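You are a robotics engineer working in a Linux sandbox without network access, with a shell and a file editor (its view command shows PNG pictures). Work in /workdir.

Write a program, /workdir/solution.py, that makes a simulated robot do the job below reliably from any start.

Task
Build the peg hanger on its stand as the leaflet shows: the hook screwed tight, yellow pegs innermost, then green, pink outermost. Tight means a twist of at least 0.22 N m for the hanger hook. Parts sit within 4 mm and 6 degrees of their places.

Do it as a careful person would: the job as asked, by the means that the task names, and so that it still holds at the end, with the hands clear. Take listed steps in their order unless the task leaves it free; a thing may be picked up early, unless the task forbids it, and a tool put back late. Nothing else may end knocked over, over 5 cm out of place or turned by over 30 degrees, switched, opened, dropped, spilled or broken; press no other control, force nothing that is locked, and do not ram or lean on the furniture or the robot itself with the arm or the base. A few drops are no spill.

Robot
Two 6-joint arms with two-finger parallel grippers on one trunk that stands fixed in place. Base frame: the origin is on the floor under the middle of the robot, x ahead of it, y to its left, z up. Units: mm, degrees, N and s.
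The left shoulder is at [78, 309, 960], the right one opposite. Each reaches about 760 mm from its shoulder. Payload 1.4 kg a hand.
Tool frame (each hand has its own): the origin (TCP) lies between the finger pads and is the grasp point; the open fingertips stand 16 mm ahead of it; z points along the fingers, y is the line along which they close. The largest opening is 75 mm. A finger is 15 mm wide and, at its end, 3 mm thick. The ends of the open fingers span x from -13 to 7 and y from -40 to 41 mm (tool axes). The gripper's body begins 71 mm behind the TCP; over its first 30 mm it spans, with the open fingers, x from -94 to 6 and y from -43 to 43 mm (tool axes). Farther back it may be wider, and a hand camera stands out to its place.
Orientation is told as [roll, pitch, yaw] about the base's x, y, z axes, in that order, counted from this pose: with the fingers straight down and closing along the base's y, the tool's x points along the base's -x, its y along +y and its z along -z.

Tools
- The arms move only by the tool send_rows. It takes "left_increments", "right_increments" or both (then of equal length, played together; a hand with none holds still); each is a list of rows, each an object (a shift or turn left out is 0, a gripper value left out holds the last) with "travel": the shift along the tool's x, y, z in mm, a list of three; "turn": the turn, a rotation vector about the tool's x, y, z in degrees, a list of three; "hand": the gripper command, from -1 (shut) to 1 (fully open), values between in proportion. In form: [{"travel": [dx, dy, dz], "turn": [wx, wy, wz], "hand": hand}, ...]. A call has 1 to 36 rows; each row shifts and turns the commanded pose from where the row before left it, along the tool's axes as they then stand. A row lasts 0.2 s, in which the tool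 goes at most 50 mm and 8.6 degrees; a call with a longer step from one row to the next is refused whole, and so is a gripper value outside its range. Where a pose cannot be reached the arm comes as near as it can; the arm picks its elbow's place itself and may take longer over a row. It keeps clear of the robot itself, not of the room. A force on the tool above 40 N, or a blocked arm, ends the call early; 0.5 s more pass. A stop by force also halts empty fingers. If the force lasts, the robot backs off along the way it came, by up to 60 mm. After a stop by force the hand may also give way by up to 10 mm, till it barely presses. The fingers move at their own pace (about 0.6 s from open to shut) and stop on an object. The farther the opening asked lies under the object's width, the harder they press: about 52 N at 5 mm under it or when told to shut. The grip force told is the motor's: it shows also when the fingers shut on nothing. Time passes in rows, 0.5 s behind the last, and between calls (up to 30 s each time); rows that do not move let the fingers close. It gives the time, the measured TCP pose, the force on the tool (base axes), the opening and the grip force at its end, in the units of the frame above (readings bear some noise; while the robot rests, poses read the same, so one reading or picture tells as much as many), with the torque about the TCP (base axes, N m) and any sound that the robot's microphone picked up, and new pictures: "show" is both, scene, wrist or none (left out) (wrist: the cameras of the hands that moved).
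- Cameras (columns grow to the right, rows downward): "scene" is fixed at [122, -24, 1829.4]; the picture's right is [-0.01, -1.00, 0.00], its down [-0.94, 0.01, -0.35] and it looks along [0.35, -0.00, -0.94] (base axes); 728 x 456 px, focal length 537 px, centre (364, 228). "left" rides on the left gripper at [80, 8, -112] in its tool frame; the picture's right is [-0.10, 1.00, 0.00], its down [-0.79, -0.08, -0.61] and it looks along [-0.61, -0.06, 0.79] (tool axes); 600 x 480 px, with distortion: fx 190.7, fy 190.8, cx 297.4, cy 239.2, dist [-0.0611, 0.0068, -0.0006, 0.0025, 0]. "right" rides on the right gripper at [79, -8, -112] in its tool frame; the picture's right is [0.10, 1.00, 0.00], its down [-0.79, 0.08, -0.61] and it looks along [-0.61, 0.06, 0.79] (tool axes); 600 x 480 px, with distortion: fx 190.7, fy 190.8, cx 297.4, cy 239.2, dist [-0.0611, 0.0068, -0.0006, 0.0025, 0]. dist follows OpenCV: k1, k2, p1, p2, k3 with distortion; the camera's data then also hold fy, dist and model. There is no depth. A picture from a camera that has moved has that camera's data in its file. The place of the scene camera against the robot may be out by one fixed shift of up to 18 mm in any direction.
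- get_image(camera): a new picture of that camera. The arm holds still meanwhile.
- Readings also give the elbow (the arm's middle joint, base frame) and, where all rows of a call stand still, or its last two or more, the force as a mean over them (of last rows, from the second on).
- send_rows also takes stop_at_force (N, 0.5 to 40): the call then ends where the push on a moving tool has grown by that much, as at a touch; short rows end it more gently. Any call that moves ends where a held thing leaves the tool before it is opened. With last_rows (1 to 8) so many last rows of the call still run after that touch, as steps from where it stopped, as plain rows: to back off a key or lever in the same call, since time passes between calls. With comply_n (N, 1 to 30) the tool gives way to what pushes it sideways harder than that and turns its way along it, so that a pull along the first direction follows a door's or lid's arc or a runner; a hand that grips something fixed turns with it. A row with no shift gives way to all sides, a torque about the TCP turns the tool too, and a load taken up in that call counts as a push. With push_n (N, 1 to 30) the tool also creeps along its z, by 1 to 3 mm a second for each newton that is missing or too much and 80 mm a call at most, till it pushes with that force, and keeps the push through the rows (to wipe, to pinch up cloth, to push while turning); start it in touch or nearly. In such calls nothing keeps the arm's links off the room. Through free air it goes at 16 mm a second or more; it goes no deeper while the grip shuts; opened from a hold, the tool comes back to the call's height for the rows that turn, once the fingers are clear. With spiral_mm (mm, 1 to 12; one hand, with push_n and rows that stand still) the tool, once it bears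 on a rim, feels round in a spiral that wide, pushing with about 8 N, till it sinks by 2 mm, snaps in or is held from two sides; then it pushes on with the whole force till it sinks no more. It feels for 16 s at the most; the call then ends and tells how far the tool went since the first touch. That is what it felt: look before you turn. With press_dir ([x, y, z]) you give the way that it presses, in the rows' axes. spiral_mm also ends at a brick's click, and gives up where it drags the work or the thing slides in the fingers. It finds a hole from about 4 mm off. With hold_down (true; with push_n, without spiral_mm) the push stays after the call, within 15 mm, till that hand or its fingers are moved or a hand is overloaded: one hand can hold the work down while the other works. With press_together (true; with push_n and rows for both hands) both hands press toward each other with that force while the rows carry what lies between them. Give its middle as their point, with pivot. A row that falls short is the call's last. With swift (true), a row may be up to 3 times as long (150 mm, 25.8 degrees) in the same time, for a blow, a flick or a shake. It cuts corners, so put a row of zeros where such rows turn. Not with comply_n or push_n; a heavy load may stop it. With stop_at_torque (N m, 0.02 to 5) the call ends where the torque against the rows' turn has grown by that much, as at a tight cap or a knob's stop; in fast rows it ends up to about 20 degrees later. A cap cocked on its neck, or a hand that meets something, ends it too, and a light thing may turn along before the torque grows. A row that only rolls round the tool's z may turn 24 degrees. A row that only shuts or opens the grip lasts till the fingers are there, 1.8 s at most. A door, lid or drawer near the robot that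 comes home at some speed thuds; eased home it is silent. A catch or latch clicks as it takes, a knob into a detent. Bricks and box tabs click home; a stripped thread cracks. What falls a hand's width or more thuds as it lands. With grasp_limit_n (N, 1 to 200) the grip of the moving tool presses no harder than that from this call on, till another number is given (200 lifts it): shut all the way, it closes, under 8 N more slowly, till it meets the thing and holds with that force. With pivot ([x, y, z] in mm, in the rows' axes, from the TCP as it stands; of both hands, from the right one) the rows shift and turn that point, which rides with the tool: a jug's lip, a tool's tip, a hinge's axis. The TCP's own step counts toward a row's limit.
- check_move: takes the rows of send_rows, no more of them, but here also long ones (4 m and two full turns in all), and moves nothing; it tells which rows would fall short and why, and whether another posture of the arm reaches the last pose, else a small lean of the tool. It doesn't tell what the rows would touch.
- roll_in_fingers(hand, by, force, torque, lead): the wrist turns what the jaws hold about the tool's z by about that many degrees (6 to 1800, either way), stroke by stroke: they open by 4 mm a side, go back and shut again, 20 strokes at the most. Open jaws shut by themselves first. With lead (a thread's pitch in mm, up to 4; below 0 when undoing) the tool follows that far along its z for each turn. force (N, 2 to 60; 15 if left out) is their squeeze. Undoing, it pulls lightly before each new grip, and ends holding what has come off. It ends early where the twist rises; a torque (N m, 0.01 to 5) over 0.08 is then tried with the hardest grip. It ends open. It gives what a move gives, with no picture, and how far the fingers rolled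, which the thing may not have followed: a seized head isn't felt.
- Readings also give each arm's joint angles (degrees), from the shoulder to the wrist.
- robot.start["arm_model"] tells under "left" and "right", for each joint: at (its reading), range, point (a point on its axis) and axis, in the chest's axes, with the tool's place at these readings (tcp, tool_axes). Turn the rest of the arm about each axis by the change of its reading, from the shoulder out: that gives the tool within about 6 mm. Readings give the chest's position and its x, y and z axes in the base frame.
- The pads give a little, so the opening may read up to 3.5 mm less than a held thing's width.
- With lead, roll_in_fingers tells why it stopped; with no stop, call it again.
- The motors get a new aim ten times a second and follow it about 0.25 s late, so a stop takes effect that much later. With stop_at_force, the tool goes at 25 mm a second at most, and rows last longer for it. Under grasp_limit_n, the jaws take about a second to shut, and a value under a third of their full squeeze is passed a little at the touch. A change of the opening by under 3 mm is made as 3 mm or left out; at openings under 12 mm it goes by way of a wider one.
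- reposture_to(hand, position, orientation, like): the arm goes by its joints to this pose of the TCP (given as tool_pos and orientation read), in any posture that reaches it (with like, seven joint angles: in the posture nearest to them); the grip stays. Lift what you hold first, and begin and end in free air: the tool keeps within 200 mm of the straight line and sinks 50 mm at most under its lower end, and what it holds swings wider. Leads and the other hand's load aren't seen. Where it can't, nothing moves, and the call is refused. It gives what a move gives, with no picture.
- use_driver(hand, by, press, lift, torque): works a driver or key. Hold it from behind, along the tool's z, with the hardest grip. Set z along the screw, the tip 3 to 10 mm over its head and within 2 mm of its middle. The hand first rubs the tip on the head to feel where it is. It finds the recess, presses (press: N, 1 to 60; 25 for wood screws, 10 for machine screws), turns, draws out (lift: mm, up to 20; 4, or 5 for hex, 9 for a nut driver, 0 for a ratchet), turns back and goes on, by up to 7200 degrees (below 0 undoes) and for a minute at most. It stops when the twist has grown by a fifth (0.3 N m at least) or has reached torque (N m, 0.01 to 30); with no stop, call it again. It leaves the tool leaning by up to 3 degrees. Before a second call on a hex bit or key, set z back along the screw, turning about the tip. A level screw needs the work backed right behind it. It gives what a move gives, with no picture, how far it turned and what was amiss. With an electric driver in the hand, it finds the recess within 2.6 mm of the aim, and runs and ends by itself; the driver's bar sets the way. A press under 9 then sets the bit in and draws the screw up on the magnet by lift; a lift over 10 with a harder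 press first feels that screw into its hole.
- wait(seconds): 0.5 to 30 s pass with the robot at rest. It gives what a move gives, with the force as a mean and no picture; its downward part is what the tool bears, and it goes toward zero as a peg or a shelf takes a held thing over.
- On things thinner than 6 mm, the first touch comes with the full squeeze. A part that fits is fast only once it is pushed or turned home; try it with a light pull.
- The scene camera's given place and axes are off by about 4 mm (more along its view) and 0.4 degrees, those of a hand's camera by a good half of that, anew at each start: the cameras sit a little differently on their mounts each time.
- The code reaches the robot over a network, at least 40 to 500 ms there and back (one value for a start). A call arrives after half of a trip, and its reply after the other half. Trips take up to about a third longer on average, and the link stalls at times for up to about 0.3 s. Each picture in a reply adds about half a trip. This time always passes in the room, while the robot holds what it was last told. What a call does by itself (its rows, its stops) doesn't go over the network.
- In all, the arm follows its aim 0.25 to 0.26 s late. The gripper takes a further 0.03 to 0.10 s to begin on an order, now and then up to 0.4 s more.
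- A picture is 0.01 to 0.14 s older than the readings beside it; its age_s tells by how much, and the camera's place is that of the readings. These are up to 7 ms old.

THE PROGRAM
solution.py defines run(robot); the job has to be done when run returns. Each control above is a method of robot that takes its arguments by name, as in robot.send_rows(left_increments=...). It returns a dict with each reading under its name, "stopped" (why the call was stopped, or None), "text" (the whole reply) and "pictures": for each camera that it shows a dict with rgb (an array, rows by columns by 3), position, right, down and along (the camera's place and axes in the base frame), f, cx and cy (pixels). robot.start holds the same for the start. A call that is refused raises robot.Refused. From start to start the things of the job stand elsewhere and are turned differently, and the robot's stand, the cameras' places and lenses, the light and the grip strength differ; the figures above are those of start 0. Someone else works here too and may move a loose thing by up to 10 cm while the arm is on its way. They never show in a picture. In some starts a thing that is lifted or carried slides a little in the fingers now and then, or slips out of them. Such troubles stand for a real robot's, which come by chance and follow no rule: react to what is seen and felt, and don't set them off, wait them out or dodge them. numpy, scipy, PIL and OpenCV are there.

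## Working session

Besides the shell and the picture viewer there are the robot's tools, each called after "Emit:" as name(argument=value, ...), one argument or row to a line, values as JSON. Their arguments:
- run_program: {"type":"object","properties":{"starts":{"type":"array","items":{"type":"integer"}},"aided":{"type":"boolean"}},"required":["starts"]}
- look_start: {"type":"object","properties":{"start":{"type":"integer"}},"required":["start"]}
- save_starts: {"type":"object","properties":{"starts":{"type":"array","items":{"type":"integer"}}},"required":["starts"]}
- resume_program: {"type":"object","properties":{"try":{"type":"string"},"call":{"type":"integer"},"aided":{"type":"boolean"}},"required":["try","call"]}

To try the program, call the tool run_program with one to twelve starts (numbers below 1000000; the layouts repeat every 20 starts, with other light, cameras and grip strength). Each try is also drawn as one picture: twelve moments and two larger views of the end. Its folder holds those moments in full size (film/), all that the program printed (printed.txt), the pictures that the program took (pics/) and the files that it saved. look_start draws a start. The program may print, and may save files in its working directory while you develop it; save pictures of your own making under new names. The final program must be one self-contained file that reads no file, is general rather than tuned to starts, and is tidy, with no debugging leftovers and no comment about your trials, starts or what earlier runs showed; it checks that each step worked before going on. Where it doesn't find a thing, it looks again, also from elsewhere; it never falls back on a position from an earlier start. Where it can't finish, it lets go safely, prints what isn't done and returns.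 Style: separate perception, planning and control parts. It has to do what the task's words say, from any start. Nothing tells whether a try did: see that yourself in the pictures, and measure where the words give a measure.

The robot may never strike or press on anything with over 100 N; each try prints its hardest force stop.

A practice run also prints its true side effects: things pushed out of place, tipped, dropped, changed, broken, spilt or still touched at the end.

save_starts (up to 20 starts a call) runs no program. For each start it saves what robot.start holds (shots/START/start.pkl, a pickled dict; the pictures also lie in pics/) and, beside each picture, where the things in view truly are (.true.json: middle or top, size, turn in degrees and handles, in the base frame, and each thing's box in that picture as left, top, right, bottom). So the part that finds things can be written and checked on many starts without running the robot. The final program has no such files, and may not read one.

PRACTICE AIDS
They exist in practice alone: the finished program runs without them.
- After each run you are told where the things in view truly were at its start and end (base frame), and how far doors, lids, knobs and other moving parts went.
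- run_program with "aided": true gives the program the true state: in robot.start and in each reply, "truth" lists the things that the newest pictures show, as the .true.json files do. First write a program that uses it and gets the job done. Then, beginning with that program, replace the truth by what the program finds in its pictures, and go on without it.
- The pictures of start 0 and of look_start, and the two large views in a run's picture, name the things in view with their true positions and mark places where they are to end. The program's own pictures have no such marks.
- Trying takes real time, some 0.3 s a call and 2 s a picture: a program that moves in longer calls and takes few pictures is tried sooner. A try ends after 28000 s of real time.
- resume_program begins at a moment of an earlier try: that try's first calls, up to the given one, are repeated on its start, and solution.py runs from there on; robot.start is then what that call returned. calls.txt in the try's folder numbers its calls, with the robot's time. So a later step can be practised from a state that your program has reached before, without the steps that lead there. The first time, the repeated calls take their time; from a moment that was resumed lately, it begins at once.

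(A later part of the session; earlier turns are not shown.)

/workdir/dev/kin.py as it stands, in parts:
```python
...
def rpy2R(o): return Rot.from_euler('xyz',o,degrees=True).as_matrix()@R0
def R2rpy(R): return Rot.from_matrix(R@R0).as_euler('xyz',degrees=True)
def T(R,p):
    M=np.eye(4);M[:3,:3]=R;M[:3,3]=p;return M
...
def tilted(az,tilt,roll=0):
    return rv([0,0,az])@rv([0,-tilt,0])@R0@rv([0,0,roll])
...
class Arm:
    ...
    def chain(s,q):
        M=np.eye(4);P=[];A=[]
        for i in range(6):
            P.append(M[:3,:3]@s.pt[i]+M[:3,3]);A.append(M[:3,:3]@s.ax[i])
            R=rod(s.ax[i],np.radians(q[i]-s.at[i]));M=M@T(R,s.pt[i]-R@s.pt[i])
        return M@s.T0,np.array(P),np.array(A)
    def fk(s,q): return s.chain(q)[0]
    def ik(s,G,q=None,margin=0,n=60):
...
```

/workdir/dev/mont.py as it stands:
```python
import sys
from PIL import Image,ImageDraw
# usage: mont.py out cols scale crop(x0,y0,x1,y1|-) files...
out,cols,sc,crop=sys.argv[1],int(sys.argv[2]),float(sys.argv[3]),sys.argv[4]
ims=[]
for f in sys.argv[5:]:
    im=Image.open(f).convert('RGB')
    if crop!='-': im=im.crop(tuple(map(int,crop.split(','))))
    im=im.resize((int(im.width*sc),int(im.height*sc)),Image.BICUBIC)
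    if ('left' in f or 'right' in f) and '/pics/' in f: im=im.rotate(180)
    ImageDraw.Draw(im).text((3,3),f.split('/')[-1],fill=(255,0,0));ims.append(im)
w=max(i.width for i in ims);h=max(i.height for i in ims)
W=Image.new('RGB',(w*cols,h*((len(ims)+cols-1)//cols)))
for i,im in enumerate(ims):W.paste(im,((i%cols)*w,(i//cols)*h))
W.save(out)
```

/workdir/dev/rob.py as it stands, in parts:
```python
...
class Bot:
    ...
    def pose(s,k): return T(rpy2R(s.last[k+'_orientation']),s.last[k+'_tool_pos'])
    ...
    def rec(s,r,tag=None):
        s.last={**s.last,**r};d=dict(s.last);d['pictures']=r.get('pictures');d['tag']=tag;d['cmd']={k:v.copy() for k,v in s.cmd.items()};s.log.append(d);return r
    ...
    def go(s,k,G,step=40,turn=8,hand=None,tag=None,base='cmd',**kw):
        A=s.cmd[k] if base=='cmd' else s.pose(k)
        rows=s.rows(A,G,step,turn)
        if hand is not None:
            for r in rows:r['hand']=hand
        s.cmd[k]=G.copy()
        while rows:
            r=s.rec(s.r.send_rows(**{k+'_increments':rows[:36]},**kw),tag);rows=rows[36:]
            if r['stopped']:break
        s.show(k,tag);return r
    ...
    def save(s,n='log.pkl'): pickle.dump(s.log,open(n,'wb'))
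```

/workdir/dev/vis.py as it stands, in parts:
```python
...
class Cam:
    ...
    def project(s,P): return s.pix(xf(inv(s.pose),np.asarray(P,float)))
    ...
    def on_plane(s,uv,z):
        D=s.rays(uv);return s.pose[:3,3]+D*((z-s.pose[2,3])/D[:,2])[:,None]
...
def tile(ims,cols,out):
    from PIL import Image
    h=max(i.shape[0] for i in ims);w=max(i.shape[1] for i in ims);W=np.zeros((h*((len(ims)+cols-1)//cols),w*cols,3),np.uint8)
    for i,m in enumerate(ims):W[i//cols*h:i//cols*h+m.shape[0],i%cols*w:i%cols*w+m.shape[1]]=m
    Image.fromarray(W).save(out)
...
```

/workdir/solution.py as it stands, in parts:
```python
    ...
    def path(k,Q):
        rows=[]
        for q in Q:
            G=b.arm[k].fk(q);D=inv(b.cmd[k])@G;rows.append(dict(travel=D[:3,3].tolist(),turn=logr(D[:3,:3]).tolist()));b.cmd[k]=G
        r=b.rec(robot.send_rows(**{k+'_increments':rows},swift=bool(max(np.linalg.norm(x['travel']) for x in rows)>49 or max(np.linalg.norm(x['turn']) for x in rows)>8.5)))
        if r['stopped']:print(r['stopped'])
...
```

View /workdir/v/a.png

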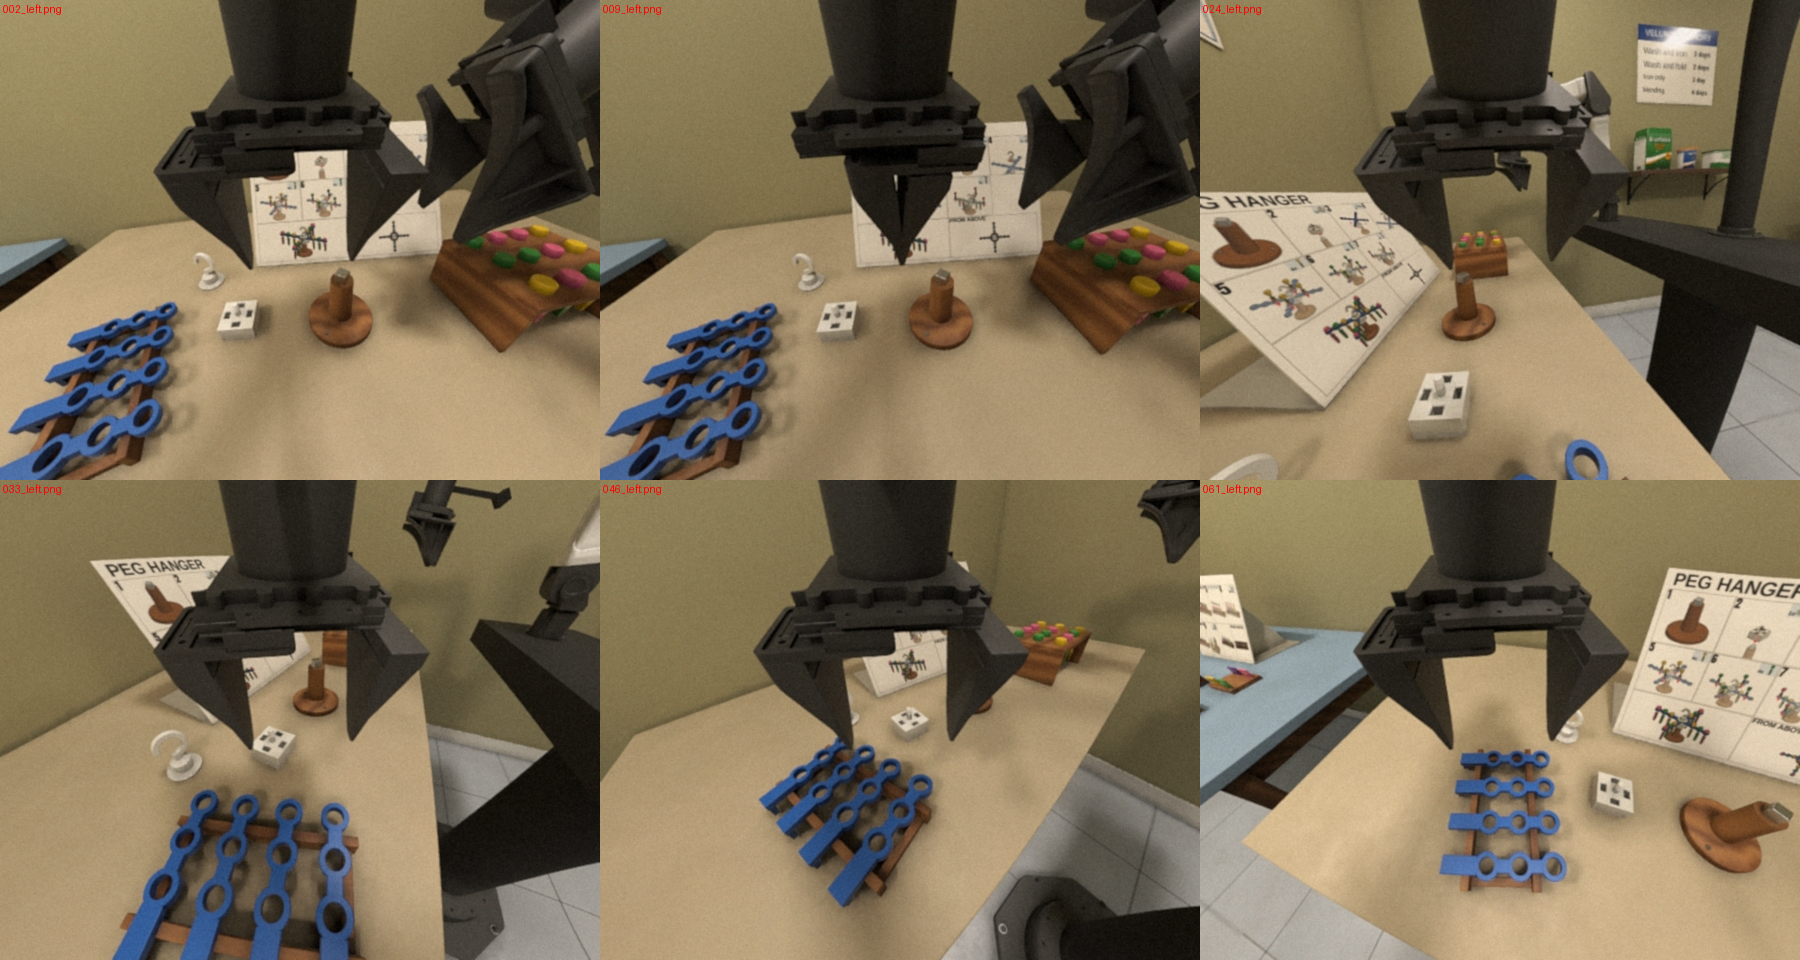

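```bash
cd /workdir; python3 - <<'E'
import pickle,sys,json
sys.path.insert(0,'dev')
from kin import *
np.set_printoptions(suppress=True,linewidth=200,precision=3)
for n in (0,7):
    st=pickle.load(open(f'shots/{n}/start.pkl','rb'))
    A=Arm(st,'left');print(A.at,A.rng.T)
    M,P,Ax=A.chain(np.array([0,0,90,0,90,0.]));print(np.c_[P,Ax]);print(M)
L=pickle.load(open('runs/005_start20/log.pkl','rb'))
st=L[0]
for k in ('left','right'):
    A=Arm(st,k);X=[];Y=[]
    for d in L[1:]:
        if d.get('tag')!='cal' or not d.get('pictures') or k not in d['pictures']:continue
        q=np.array(d[k+'_joint angles'])[A.I];Pz=T(rpy2R(d[k+'_orientation']),d[k+'_tool_pos']);q,_=A.ik(Pz,q);M,P,Ax=A.chain(q);qc,_=A.ik(d['cmd'][k],q)
        tau=np.cross(Ax,(M[:3,3]-P)/1000)@d[k+'_ft_force']+Ax@d[k+'_torque'];X.append(qc-q);Y.append(tau)
    X=np.array(X);Y=np.array(Y)
    for j in range(6):
        p=np.polyfit(np.radians(X[:,j]),Y[:,j],1);print(k,j,p,np.corrcoef(X[:,j],Y[:,j])[0,1].round(2),X[:,j].std().round(2),Y[:,j].std().round(3))
print(L[30]['text'])
E
```

```text
[-26.67   5.73  94.95  79.47  91.25 -26.39] [[-148.  -88.    2.  -88.    2. -118.]
 [ 173.  118.  175.   88.  178.  118.]]
[[  60.     299.9    919.2      0.       0.      -1.   ]
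 [  80.035  299.908  960.1      0.       1.       0.   ]
 [  79.972  299.906 1224.113    0.       1.      -0.   ]
 [ 324.959  299.847 1284.155    0.       1.      -0.   ]
 [ 398.956  299.908 1323.659   -0.       0.       1.   ]
 [ 434.268  299.878 1284.174   -1.       0.      -0.   ]]
[[   0.       0.       1.     565.329]
 [   0.       1.      -0.     299.886]
 [  -1.       0.       0.    1240.159]
 [   0.       0.       0.       1.   ]]
[42.   13.14 85.74 80.31 90.49 41.78] [[-148.  -88.    2.  -88.    2. -118.]
 [ 173.  118.  175.   88.  178.  118.]]
[[  60.1    300.     919.       0.       0.      -1.   ]
 [  80.065  299.945  959.9     -0.       1.       0.   ]
 [  80.162  299.977 1223.935   -0.       1.       0.   ]
 [ 325.073  299.981 1283.859   -0.       1.      -0.   ]
 [ 399.039  300.051 1323.394    0.       0.       1.   ]
 [ 434.385  300.027 1283.89    -1.      -0.       0.   ]]
[[  -0.      -0.       1.     565.385]
 [  -0.       1.       0.     300.073]
 [  -1.      -0.      -0.    1239.85 ]
 [   0.       0.       0.       1.   ]]
left 0 [-55.377   0.048] -0.39 0.18 0.44
left 1 [27.806  0.048] 0.66 0.86 0.638
left 2 [-86.485  -0.212] -0.77 0.72 1.421
left 3 [44.484  0.256] 0.53 0.74 1.089
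left 4 [ 1.024 -0.011] 0.07 0.57 0.146
left 5 [-8.11  0.02] -0.41 0.4 0.137
right 0 [-33.884   0.082] -0.3 0.21 0.412
right 1 [18.818  0.277] 0.48 0.98 0.675
right 2 [-43.622   0.258] -0.52 1.01 1.491
right 3 [36.535  0.356] 0.41 0.75 1.165
right 4 [-1.977 -0.015] -0.18 0.61 0.117
right 5 [-10.938  -0.007] -0.53 0.42 0.151
time: 43.8
left_tool_pos: [433.9, 91.7, 884.7]
left_orientation: [-8.6, -20.4, -24.2]
left_ft_force: [-0.9, 0.2, -0.8]
left_torque: [-0.01, -0.03, -0.06]
left_gripper_width: 75.0
left_grasp_force: 0.0
left_joint angles: [25.8, 27.6, 0.0, 92.3, 39.4, 81.9, 1.6]
left_elbow: [188.1, 238.1, 1194.0]
right_tool_pos: [351.3, -348.8, 996.1]
right_orientation: [0.7, -9.7, 0.5]
right_ft_force: [0.1, 0.1, -0.8]
right_torque: [0.05, -0.07, 0.02]
right_gripper_width: 75.0
right_grasp_force: 0.0
right_joint angles: [-9.4, 5.8, 0.0, 93.9, 70.8, 87.7, -9.7]
right_elbow: [105.9, -308.2, 1223.0]
left joints allow a turn about the tool's z of: [120.0, -120.0]
chest position: [0.0, 0.1, 960.1]
chest axes: [[1.0, 0.0, 0.0], [0.0, 1.0, 0.0], [0.0, 0.0, 1.0]]
```

```bash
cd /workdir; python3 dev/mont.py v/a.png 5 0.55 - $(for i in 0 1 2 3 4 5 6 7 8 9 10 11 12 13 14 15 16 17 18 19; do echo shots/$i/pics/000_scene.png; done); ls shots/1/pics; head -c 900 shots/1/pics/000_scene.true.json
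```

```text
000_left.json
000_left.png
000_left.true.json
000_right.json
000_right.png
000_right.true.json
000_scene.json
000_scene.png
000_scene.true.json
{"time_s": 0.0, "things": [{"name": "hanger hub", "centre": [725.0, 240.0, 765.0], "size": [52.0, 52.0, 51.0], "yaw": -89.0, "tilt": 0, "foot_top_z": [740.0, 791.0], "box": [171, 155, 203, 187]}, {"name": "hanger arm", "centre": [396.0, 242.0, 761.0], "size": [150.0, 30.0, 30.0], "yaw": -86.0, "tilt": 0, "foot_top_z": [746.0, 776.0], "box": [202, 283, 269, 324]}, {"name": "hanger arm", "centre": [446.0, 246.0, 761.0], "size": [150.0, 30.0, 30.0], "yaw": -86.0, "tilt": 0, "foot_top_z": [746.0, 776.0], "box": [192, 263, 259, 303]}, {"name": "hanger arm", "centre": [496.0, 250.0, 761.0], "size": [150.0, 30.0, 30.0], "yaw": -86.0, "tilt": 0, "foot_top_z": [746.0, 776.0], "box": [183, 243, 249, 283]}, {"name": "hanger arm", "centre": [545.0, 254.0, 761.0], "size": [150.0, 30.0, 30.0], "yaw": -86.0, "tilt": 0, "foot_top_z": [746.0, 776.0], "box": [174, 223, 239, 263]}, {"name": "hanging peg", 
```

View /workdir/v/a.png

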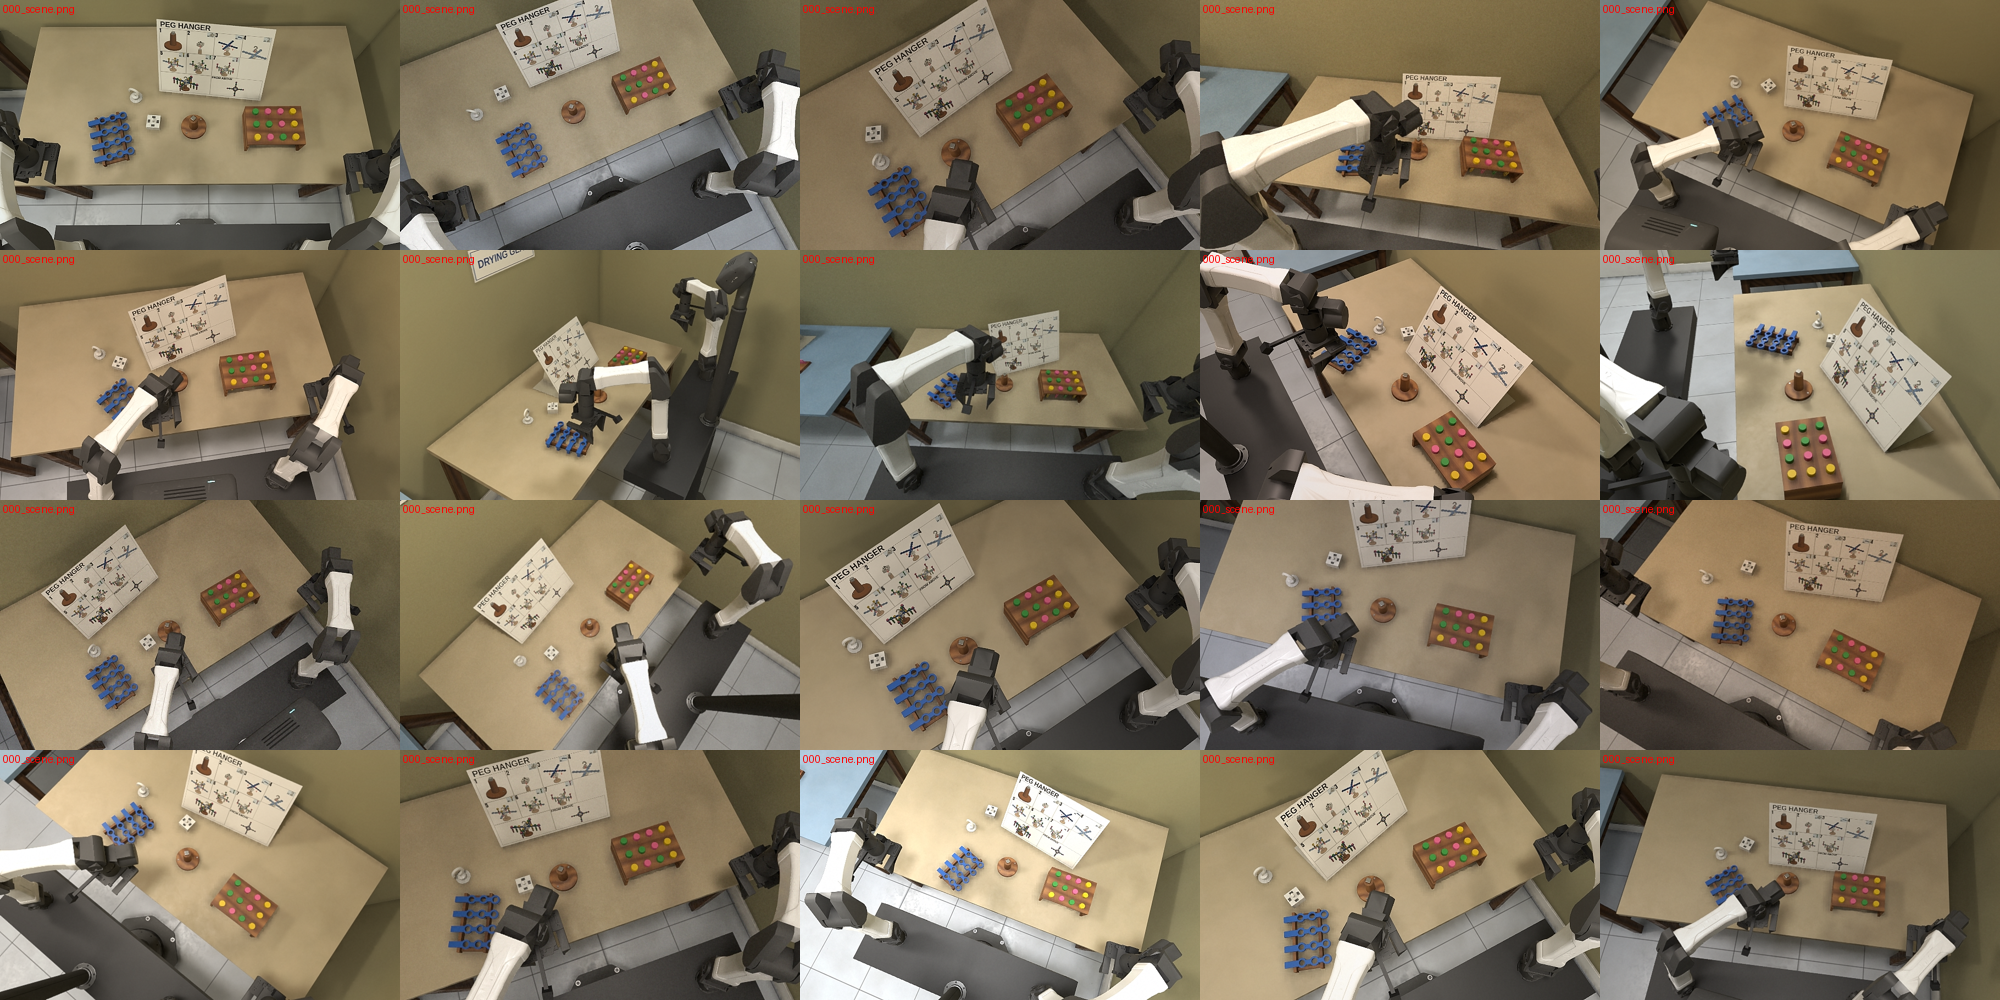

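```bash
cd /workdir; cat > solution.py <<'E'
import sys,os
sys.path.insert(0,'/workdir/dev')
from rob import *
import rob
rob.Bot.show=lambda *a:None
np.set_printoptions(suppress=True,linewidth=200,precision=2)
DB=np.array([.25,.9,.45,.5,.55,.38]);SG=np.array([1,1,-1,-1,-1,1])
def run(robot):
    b=Bot(robot);k='right';A=b.arm[k];f=open('out.txt','w')
    def path(Q,**kw):
        rows=[]
        for q in Q:
            G=A.fk(q);rows+=b.rows(b.cmd[k],G,48,8.4);b.cmd[k]=G
        return b.rec(robot.send_rows(**{k+'_increments':rows},**kw))
    def say(t):
        q,_=A.ik(b.pose(k),b.q(k));qc,_=A.ik(b.cmd[k],q);M,P,Ax=A.chain(q)
        tau=np.cross(Ax,(M[:3,3]-P)/1000)@b.last[k+'_ft_force']+Ax@b.last[k+'_torque']
        print(t,'p',b.pose(k)[:3,3].round(1),'e',(b.cmd[k]-b.pose(k))[:3,3].round(1),'lag',qc-q,'tau',tau,'F',b.last[k+'_ft_force'],b.last['stopped'] or '',file=f,flush=True)
    W=list(np.linspace(1.5,.6,10)*(-1.)**np.arange(10))+[0]
    def dith(q):path([q+DB*SG*w for w in W])
    R=tilted(30,35)
    def sync(p):
        b.rec(robot.reposture_to(hand=k,position=list(map(float,p)),orientation=R2rpy(R).tolist()));b.cmd[k]=T(R,p)
    b.go(k,T(R,[400,-60,950]),hand=-1)
    sync([420,-60,850])
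    for z in (800,770,760,750,740,730,720,710,700,690):
        q,_=A.ik(T(R,[420,-60,z]),b.q(k));path([q]);dith(q);say(f'z{z}')
        if b.last['stopped']:break
    q,_=A.ik(T(R,[420,-60,800]),b.q(k));path([q]);dith(q);say('up')
    b.go(k,T(R,[420,-60,720]),step=5,stop_at_force=6);say('stop');print(b.last['text'],file=f)
    b.cmd[k]=b.pose(k);q,_=A.ik(T(R,[420,-60,800]),b.q(k));path([q]);dith(q);say('up');dith(q);say('up')
    sync([420,-60,790]);q=A.ik(b.cmd[k],b.q(k))[0];dith(q);say('sync')
    d=(R.T@[0,0,-1]).tolist()
    b.rec(robot.send_rows(right_increments=[{}]*15,push_n=8,press_dir=d));say('push');print(b.last['text'],file=f)
    b.cmd[k]=b.pose(k);q,_=A.ik(T(R,[420,-60,800]),b.q(k));path([q]);dith(q);say('up');dith(q);say('up')
    sync([420,-60,770]);q=A.ik(b.cmd[k],b.q(k))[0];dith(q);say('sync')
    b.rec(robot.send_rows(right_increments=[{}]*5,push_n=8,press_dir=d,spiral_mm=4));say('spiral');print(b.last['text'],file=f)
    b.cmd[k]=b.pose(k);q,_=A.ik(T(R,[420,-60,800]),b.q(k));path([q]);dith(q);say('up');dith(q);say('up')
    b.save()
E
```

```text
(no output)
```

Emit:
run_program(
  starts=[20],
)

```text
start 20: the program ran to its end; ended at 85 s after 34 calls; force stops 1, the hardest at 40 N; side effects: none; picture: runs/008_start20/film.png
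truly, at the start (base frame, mm): hanger hub middle [551.0, 158.0, 765.0], turned -94.0 degrees; hanger arm middle [414.0, 295.0, 761.0], turned -74.0 degrees; hanger arm middle [462.0, 308.0, 761.0], turned -74.0 degrees; hanger arm middle [510.0, 322.0, 761.0], turned -74.0 degrees; hanger arm middle [558.0, 336.0, 761.0], turned -74.0 degrees; hanging peg middle [510.0, -369.0, 797.0], turned -90.0 degrees; hanging peg middle [460.0, -231.0, 797.0], turned -90.0 degrees; hanging peg middle [460.0, -369.0, 797.0], turned -90.0 degrees; hanging peg middle [560.0, -369.0, 797.0], turned -90.0 degrees; hanging peg middle [460.0, -323.0, 797.0], turned -90.0 degrees; hanging peg middle [510.0, -277.0, 797.0], turned -90.0 degrees; hanging peg middle [560.0, -231.0, 797.0], turned -90.0 degrees; hanging peg middle [510.0, -231.0, 797.0], turned -90.0 degrees; hanging peg middle [560.0, -277.0, 797.0], turned -90.0 degrees; hanging peg middle [560.0, -323.0, 797.0], turned -90.0 degrees; hanging peg middle [460.0, -277.0, 797.0], turned -90.0 degrees
truly, at the end (base frame, mm): hanger hub middle [551.0, 158.0, 765.0], turned -94.0 degrees; hanger arm middle [414.0, 295.0, 761.0], turned -74.0 degrees; hanger arm middle [462.0, 308.0, 761.0], turned -74.0 degrees; hanger arm middle [510.0, 322.0, 761.0], turned -74.0 degrees; hanger arm middle [558.0, 336.0, 761.0], turned -74.0 degrees; hanging peg middle [510.0, -369.0, 797.0], turned -90.0 degrees; hanging peg middle [460.0, -231.0, 797.0], turned -90.0 degrees; hanging peg middle [460.0, -369.0, 797.0], turned -90.0 degrees; hanging peg middle [560.0, -369.0, 797.0], turned -90.0 degrees; hanging peg middle [460.0, -323.0, 797.0], turned -90.0 degrees; hanging peg middle [510.0, -277.0, 797.0], turned -90.0 degrees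; hanging peg middle [560.0, -231.0, 797.0], turned -90.0 degrees; hanging peg middle [510.0, -231.0, 797.0], turned -90.0 degrees; hanging peg middle [560.0, -277.0, 797.0], turned -90.0 degrees; hanging peg middle [560.0, -323.0, 797.0], turned -90.0 degrees; hanging peg middle [460.0, -277.0, 797.0], turned -90.0 degrees
```

```bash
cd /workdir; cat $(ls -d runs/* | tail -1)/out.txt | grep -v '^left\|^chest\|elbow\|_joint\|_grasp\|_gripper\|_orient'
```

```text
z800 p [420.  -60.3 799.3] e [-0.   0.3  0.7] lag [ 0.04 -0.15  0.15 -0.19  0.04  0.03] tau [-0.07  0.07  0.39  0.24  0.02 -0.  ] F [-0.9, -0.8, 0.3] 
z770 p [419.5 -60.4 768.6] e [0.5 0.4 1.4] lag [-0.08 -0.18 -0.08  0.15 -0.24 -0.07] tau [ 0.09 -0.24 -0.11 -0.04 -0.04  0.04] F [-0.3, 0.1, 0.6] 
z760 p [420.  -59.7 761.1] e [-0.  -0.3 -1.1] lag [-0.1   0.16  0.08 -0.26 -0.21 -0.16] tau [ 0.19  0.16  0.12  0.07 -0.09  0.06] F [-0.3, 0.4, -0.3] 
z750 p [420.3 -59.6 759.7] e [-0.3 -0.4 -9.7] lag [-0.12  1.66  0.18 -1.76 -0.27 -0.09] tau [ 0.17 -2.02  0.53  0.64 -0.03 -0.01] F [-5.3, -3.1, 8.1] 
z740 p [420.5 -60.  758.8] e [ -0.5  -0.  -18.8] lag [-0.05  3.33  0.21 -3.45 -0.23 -0.04] tau [-0.15 -5.23 -0.98  0.19  0.12 -0.04] F [-6.3, -4.6, 16.9] 
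z730 p [420.4 -60.  757.9] e [ -0.4  -0.  -27.9] lag [-0.07  5.03  0.15 -5.11 -0.31 -0.14] tau [ 0.08 -6.63 -0.12  0.89  0.05 -0.04] F [-11.5, -7.5, 23.3] 
z720 p [419.4 -61.7 760.1] e [  0.6   1.7 -40.1] lag [-0.14  7.45  0.07 -7.87 -0.76 -0.13] tau [-0.16 -0.25  0.11  0.12  0.11 -0.06] F [-0.5, -0.8, 1.1] stopped in row 2 (right hand): the force on the tool passed its limit at 40 N (the readings are from after the stop); the commanded pose is now the measured one
up p [415.5 -60.8 828.6] e [  4.5   0.8 -28.6] lag [-0.31  4.28  2.13 -7.53 -0.19 -0.14] tau [-0.01  0.25  0.17  0.06 -0.05  0.02] F [0.1, 0.0, -0.6] 
stop p [420.9 -57.5 760. ] e [ -0.9  -2.5 -40. ] lag [-0.29  7.03  0.58 -7.53 -0.27 -0.23] tau [-0.34 -0.62 -0.36 -0.09  0.13  0.  ] F [0.4, -0.6, 1.7] 
time: 35.9
right_tool_pos: [420.9, -57.5, 760.0]
right_ft_force: [0.4, -0.6, 1.7]
right_torque: [-0.03, 0.08, -0.03]
right joints allow a turn about the tool's z of: [110.0, -120.0]
stops so far: 1, the hardest at 40 N
up p [415.1 -62.9 789.6] e [ 4.9  2.9 10.4] lag [-0.04 -1.08 -0.82  0.8  -0.01 -0.16] tau [ 0.42  0.08 -0.12 -0.08 -0.19  0.03] F [0.0, 1.1, -0.4] 
up p [415.4 -63.2 791.4] e [4.6 3.2 8.6] lag [ 0.08 -0.74 -0.95  0.8   0.2   0.03] tau [-0.37  0.14 -0.18 -0.13  0.15 -0.01] F [1.3, -0.1, -0.7] 
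sync p [419.1 -61.3 787.9] e [0.9 1.3 2.1] lag [ 0.11 -0.2  -0.16  0.06  0.07 -0.09] tau [ 0.38 -0.08 -0.14 -0.06 -0.09 -0.01] F [-0.2, 0.9, 0.1] 
push p [423.  -58.3 759.3] e [-3.  -1.7 30.7] lag [ 0.03 -5.4  -0.93  7.14 -0.05 -0.1 ] tau [-0.66 -3.51 -1.26 -0.24  0.28 -0.06] F [-1.8, -3.0, 10.3] 
time: 49.8
right_tool_pos: [423.0, -58.3, 759.3]
right_ft_force: [-1.8, -3.0, 10.3]
right_mean force: [-0.97, -0.63, 4.23]
right_torque: [-0.06, 0.12, -0.01]
right joints allow a turn about the tool's z of: [110.0, -120.0]
stops so far: 1, the hardest at 40 N
up p [415.1 -62.6 782.8] e [ 4.9  2.6 17.2] lag [-0.07 -2.26 -0.85  1.8   0.05  0.06] tau [-0.13  0.19 -0.14 -0.13  0.03  0.02] F [0.9, 0.3, -0.9] 
up p [415.6 -63.3 783.2] e [ 4.4  3.3 16.8] lag [ 0.07 -2.23 -0.71  1.54  0.07 -0.08] tau [-0.26  0.39  0.72  0.37  0.12 -0.04] F [-1.0, -1.4, -0.3] 
sync p [419.7 -59.8 769.6] e [ 0.3 -0.2  0.4] lag [-0.   -0.07  0.06 -0.08  0.1  -0.01] tau [-0.1  -0.41 -0.25 -0.07  0.02  0.  ] F [0.1, -0.2, 1.1] 
spiral p [421.3 -58.6 759.4] e [-1.3 -1.4 10.6] lag [ 0.21 -1.81 -1.01  3.96  0.58 -0.43] tau [ 0.12 -2.69 -0.12  0.23 -0.06 -0.07] F [-4.6, -3.0, 9.1] 
time: 78.3
right_tool_pos: [421.3, -58.6, 759.4]
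right_ft_force: [-4.6, -3.0, 9.1]
right_mean force: [-4.48, -2.77, 10.18]
right_torque: [0.03, 0.0, 0.09]
right joints allow a turn about the tool's z of: [120.0, -120.0]
the right tool went since the first touch: [0.3, -0.2, -0.1]
stops so far: 1, the hardest at 40 N
up p [415.6 -66.6 782.3] e [ 4.4  6.6 17.7] lag [ 0.14 -2.22 -0.87  1.36 -0.48  0.71] tau [ 0.02  0.12  0.01 -0.01  0.   -0.01] F [0.2, 0.2, -0.4] 
up p [416.  -66.6 782.8] e [ 4.   6.6 17.2] lag [ 0.25 -2.15 -0.88  1.41 -0.28  0.72] tau [ 0.1   0.19  0.14  0.04  0.01 -0.  ] F [-0.2, 0.2, -0.5] 
```

```bash
cd /workdir; cat > dev/col.py <<'E'
import sys,pickle;sys.path.insert(0,'dev')
from vis import *
import matplotlib;matplotlib.use('Agg')
ims=[]
for n in (0,2,7,9,13,14,15,17,19):
    st=pickle.load(open(f'shots/{n}/start.pkl','rb'));c=Cam(st['pictures']['scene'])
    g=np.array([[x,y,740] for x in range(340,700,15) for y in range(-450,450,15)],float);uv=c.project(g);ok=(uv>0).all(1)&(uv[:,0]<c.w-1)&(uv[:,1]<c.h-1);s=c.rgb[uv[ok,1].astype(int),uv[ok,0].astype(int)].astype(float)
    s=s[(s[:,0]>1.1*s[:,2])&(s[:,0]<1.45*s[:,1])];t=np.median(s,0);print(n,t,np.log(t[0]/t[1]).round(2),np.log(t[2]/t[1]).round(2))
    L=np.log((cv2.GaussianBlur(c.img,(0,0),.7)+4)/(t+4));a=L[...,0]-L[...,1];b=L[...,2]-L[...,1]
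    yy,xx=np.mgrid[:c.h,:c.w];P=c.on_plane(np.c_[xx.ravel(),yy.ravel()],780).reshape(c.h,c.w,3);m=(P[...,0]>350)&(P[...,0]<800)&(abs(P[...,1])<430)
    im=np.full((500,500,3),40,np.uint8);u=np.clip((a[m]+1.2)*200,0,499).astype(int);v=np.clip((1.3-b[m])*200,0,499).astype(int);im[v,u]=c.rgb[m]
    im=cv2.dilate(im,np.ones((2,2)))
    for k in np.arange(-1,1.3,.25):
        cv2.line(im,(int((k+1.2)*200),0),(int((k+1.2)*200),499),(90,90,90) if k else (200,200,200));cv2.line(im,(0,int((1.3-k)*200)),(499,int((1.3-k)*200)),(90,90,90) if k else (200,200,200))
    ims.append(im)
tile(ims,3,'v/a.png')
E
sed -i '/matplotlib/d' dev/col.py; python3 dev/col.py
```

```text
0 [160.5 146.  112. ] 0.09 -0.27
2 [128. 111.  84.] 0.14 -0.28
7 [136. 128.  99.] 0.06 -0.26
9 [177. 162. 131.] 0.09 -0.21
13 [147. 131. 108.] 0.12 -0.19
14 [158. 129.  92.] 0.2 -0.34
15 [190.5 168.  129. ] 0.13 -0.26
17 [236. 214. 174.] 0.1 -0.21
19 [140.  124.   97.5] 0.12 -0.24
```

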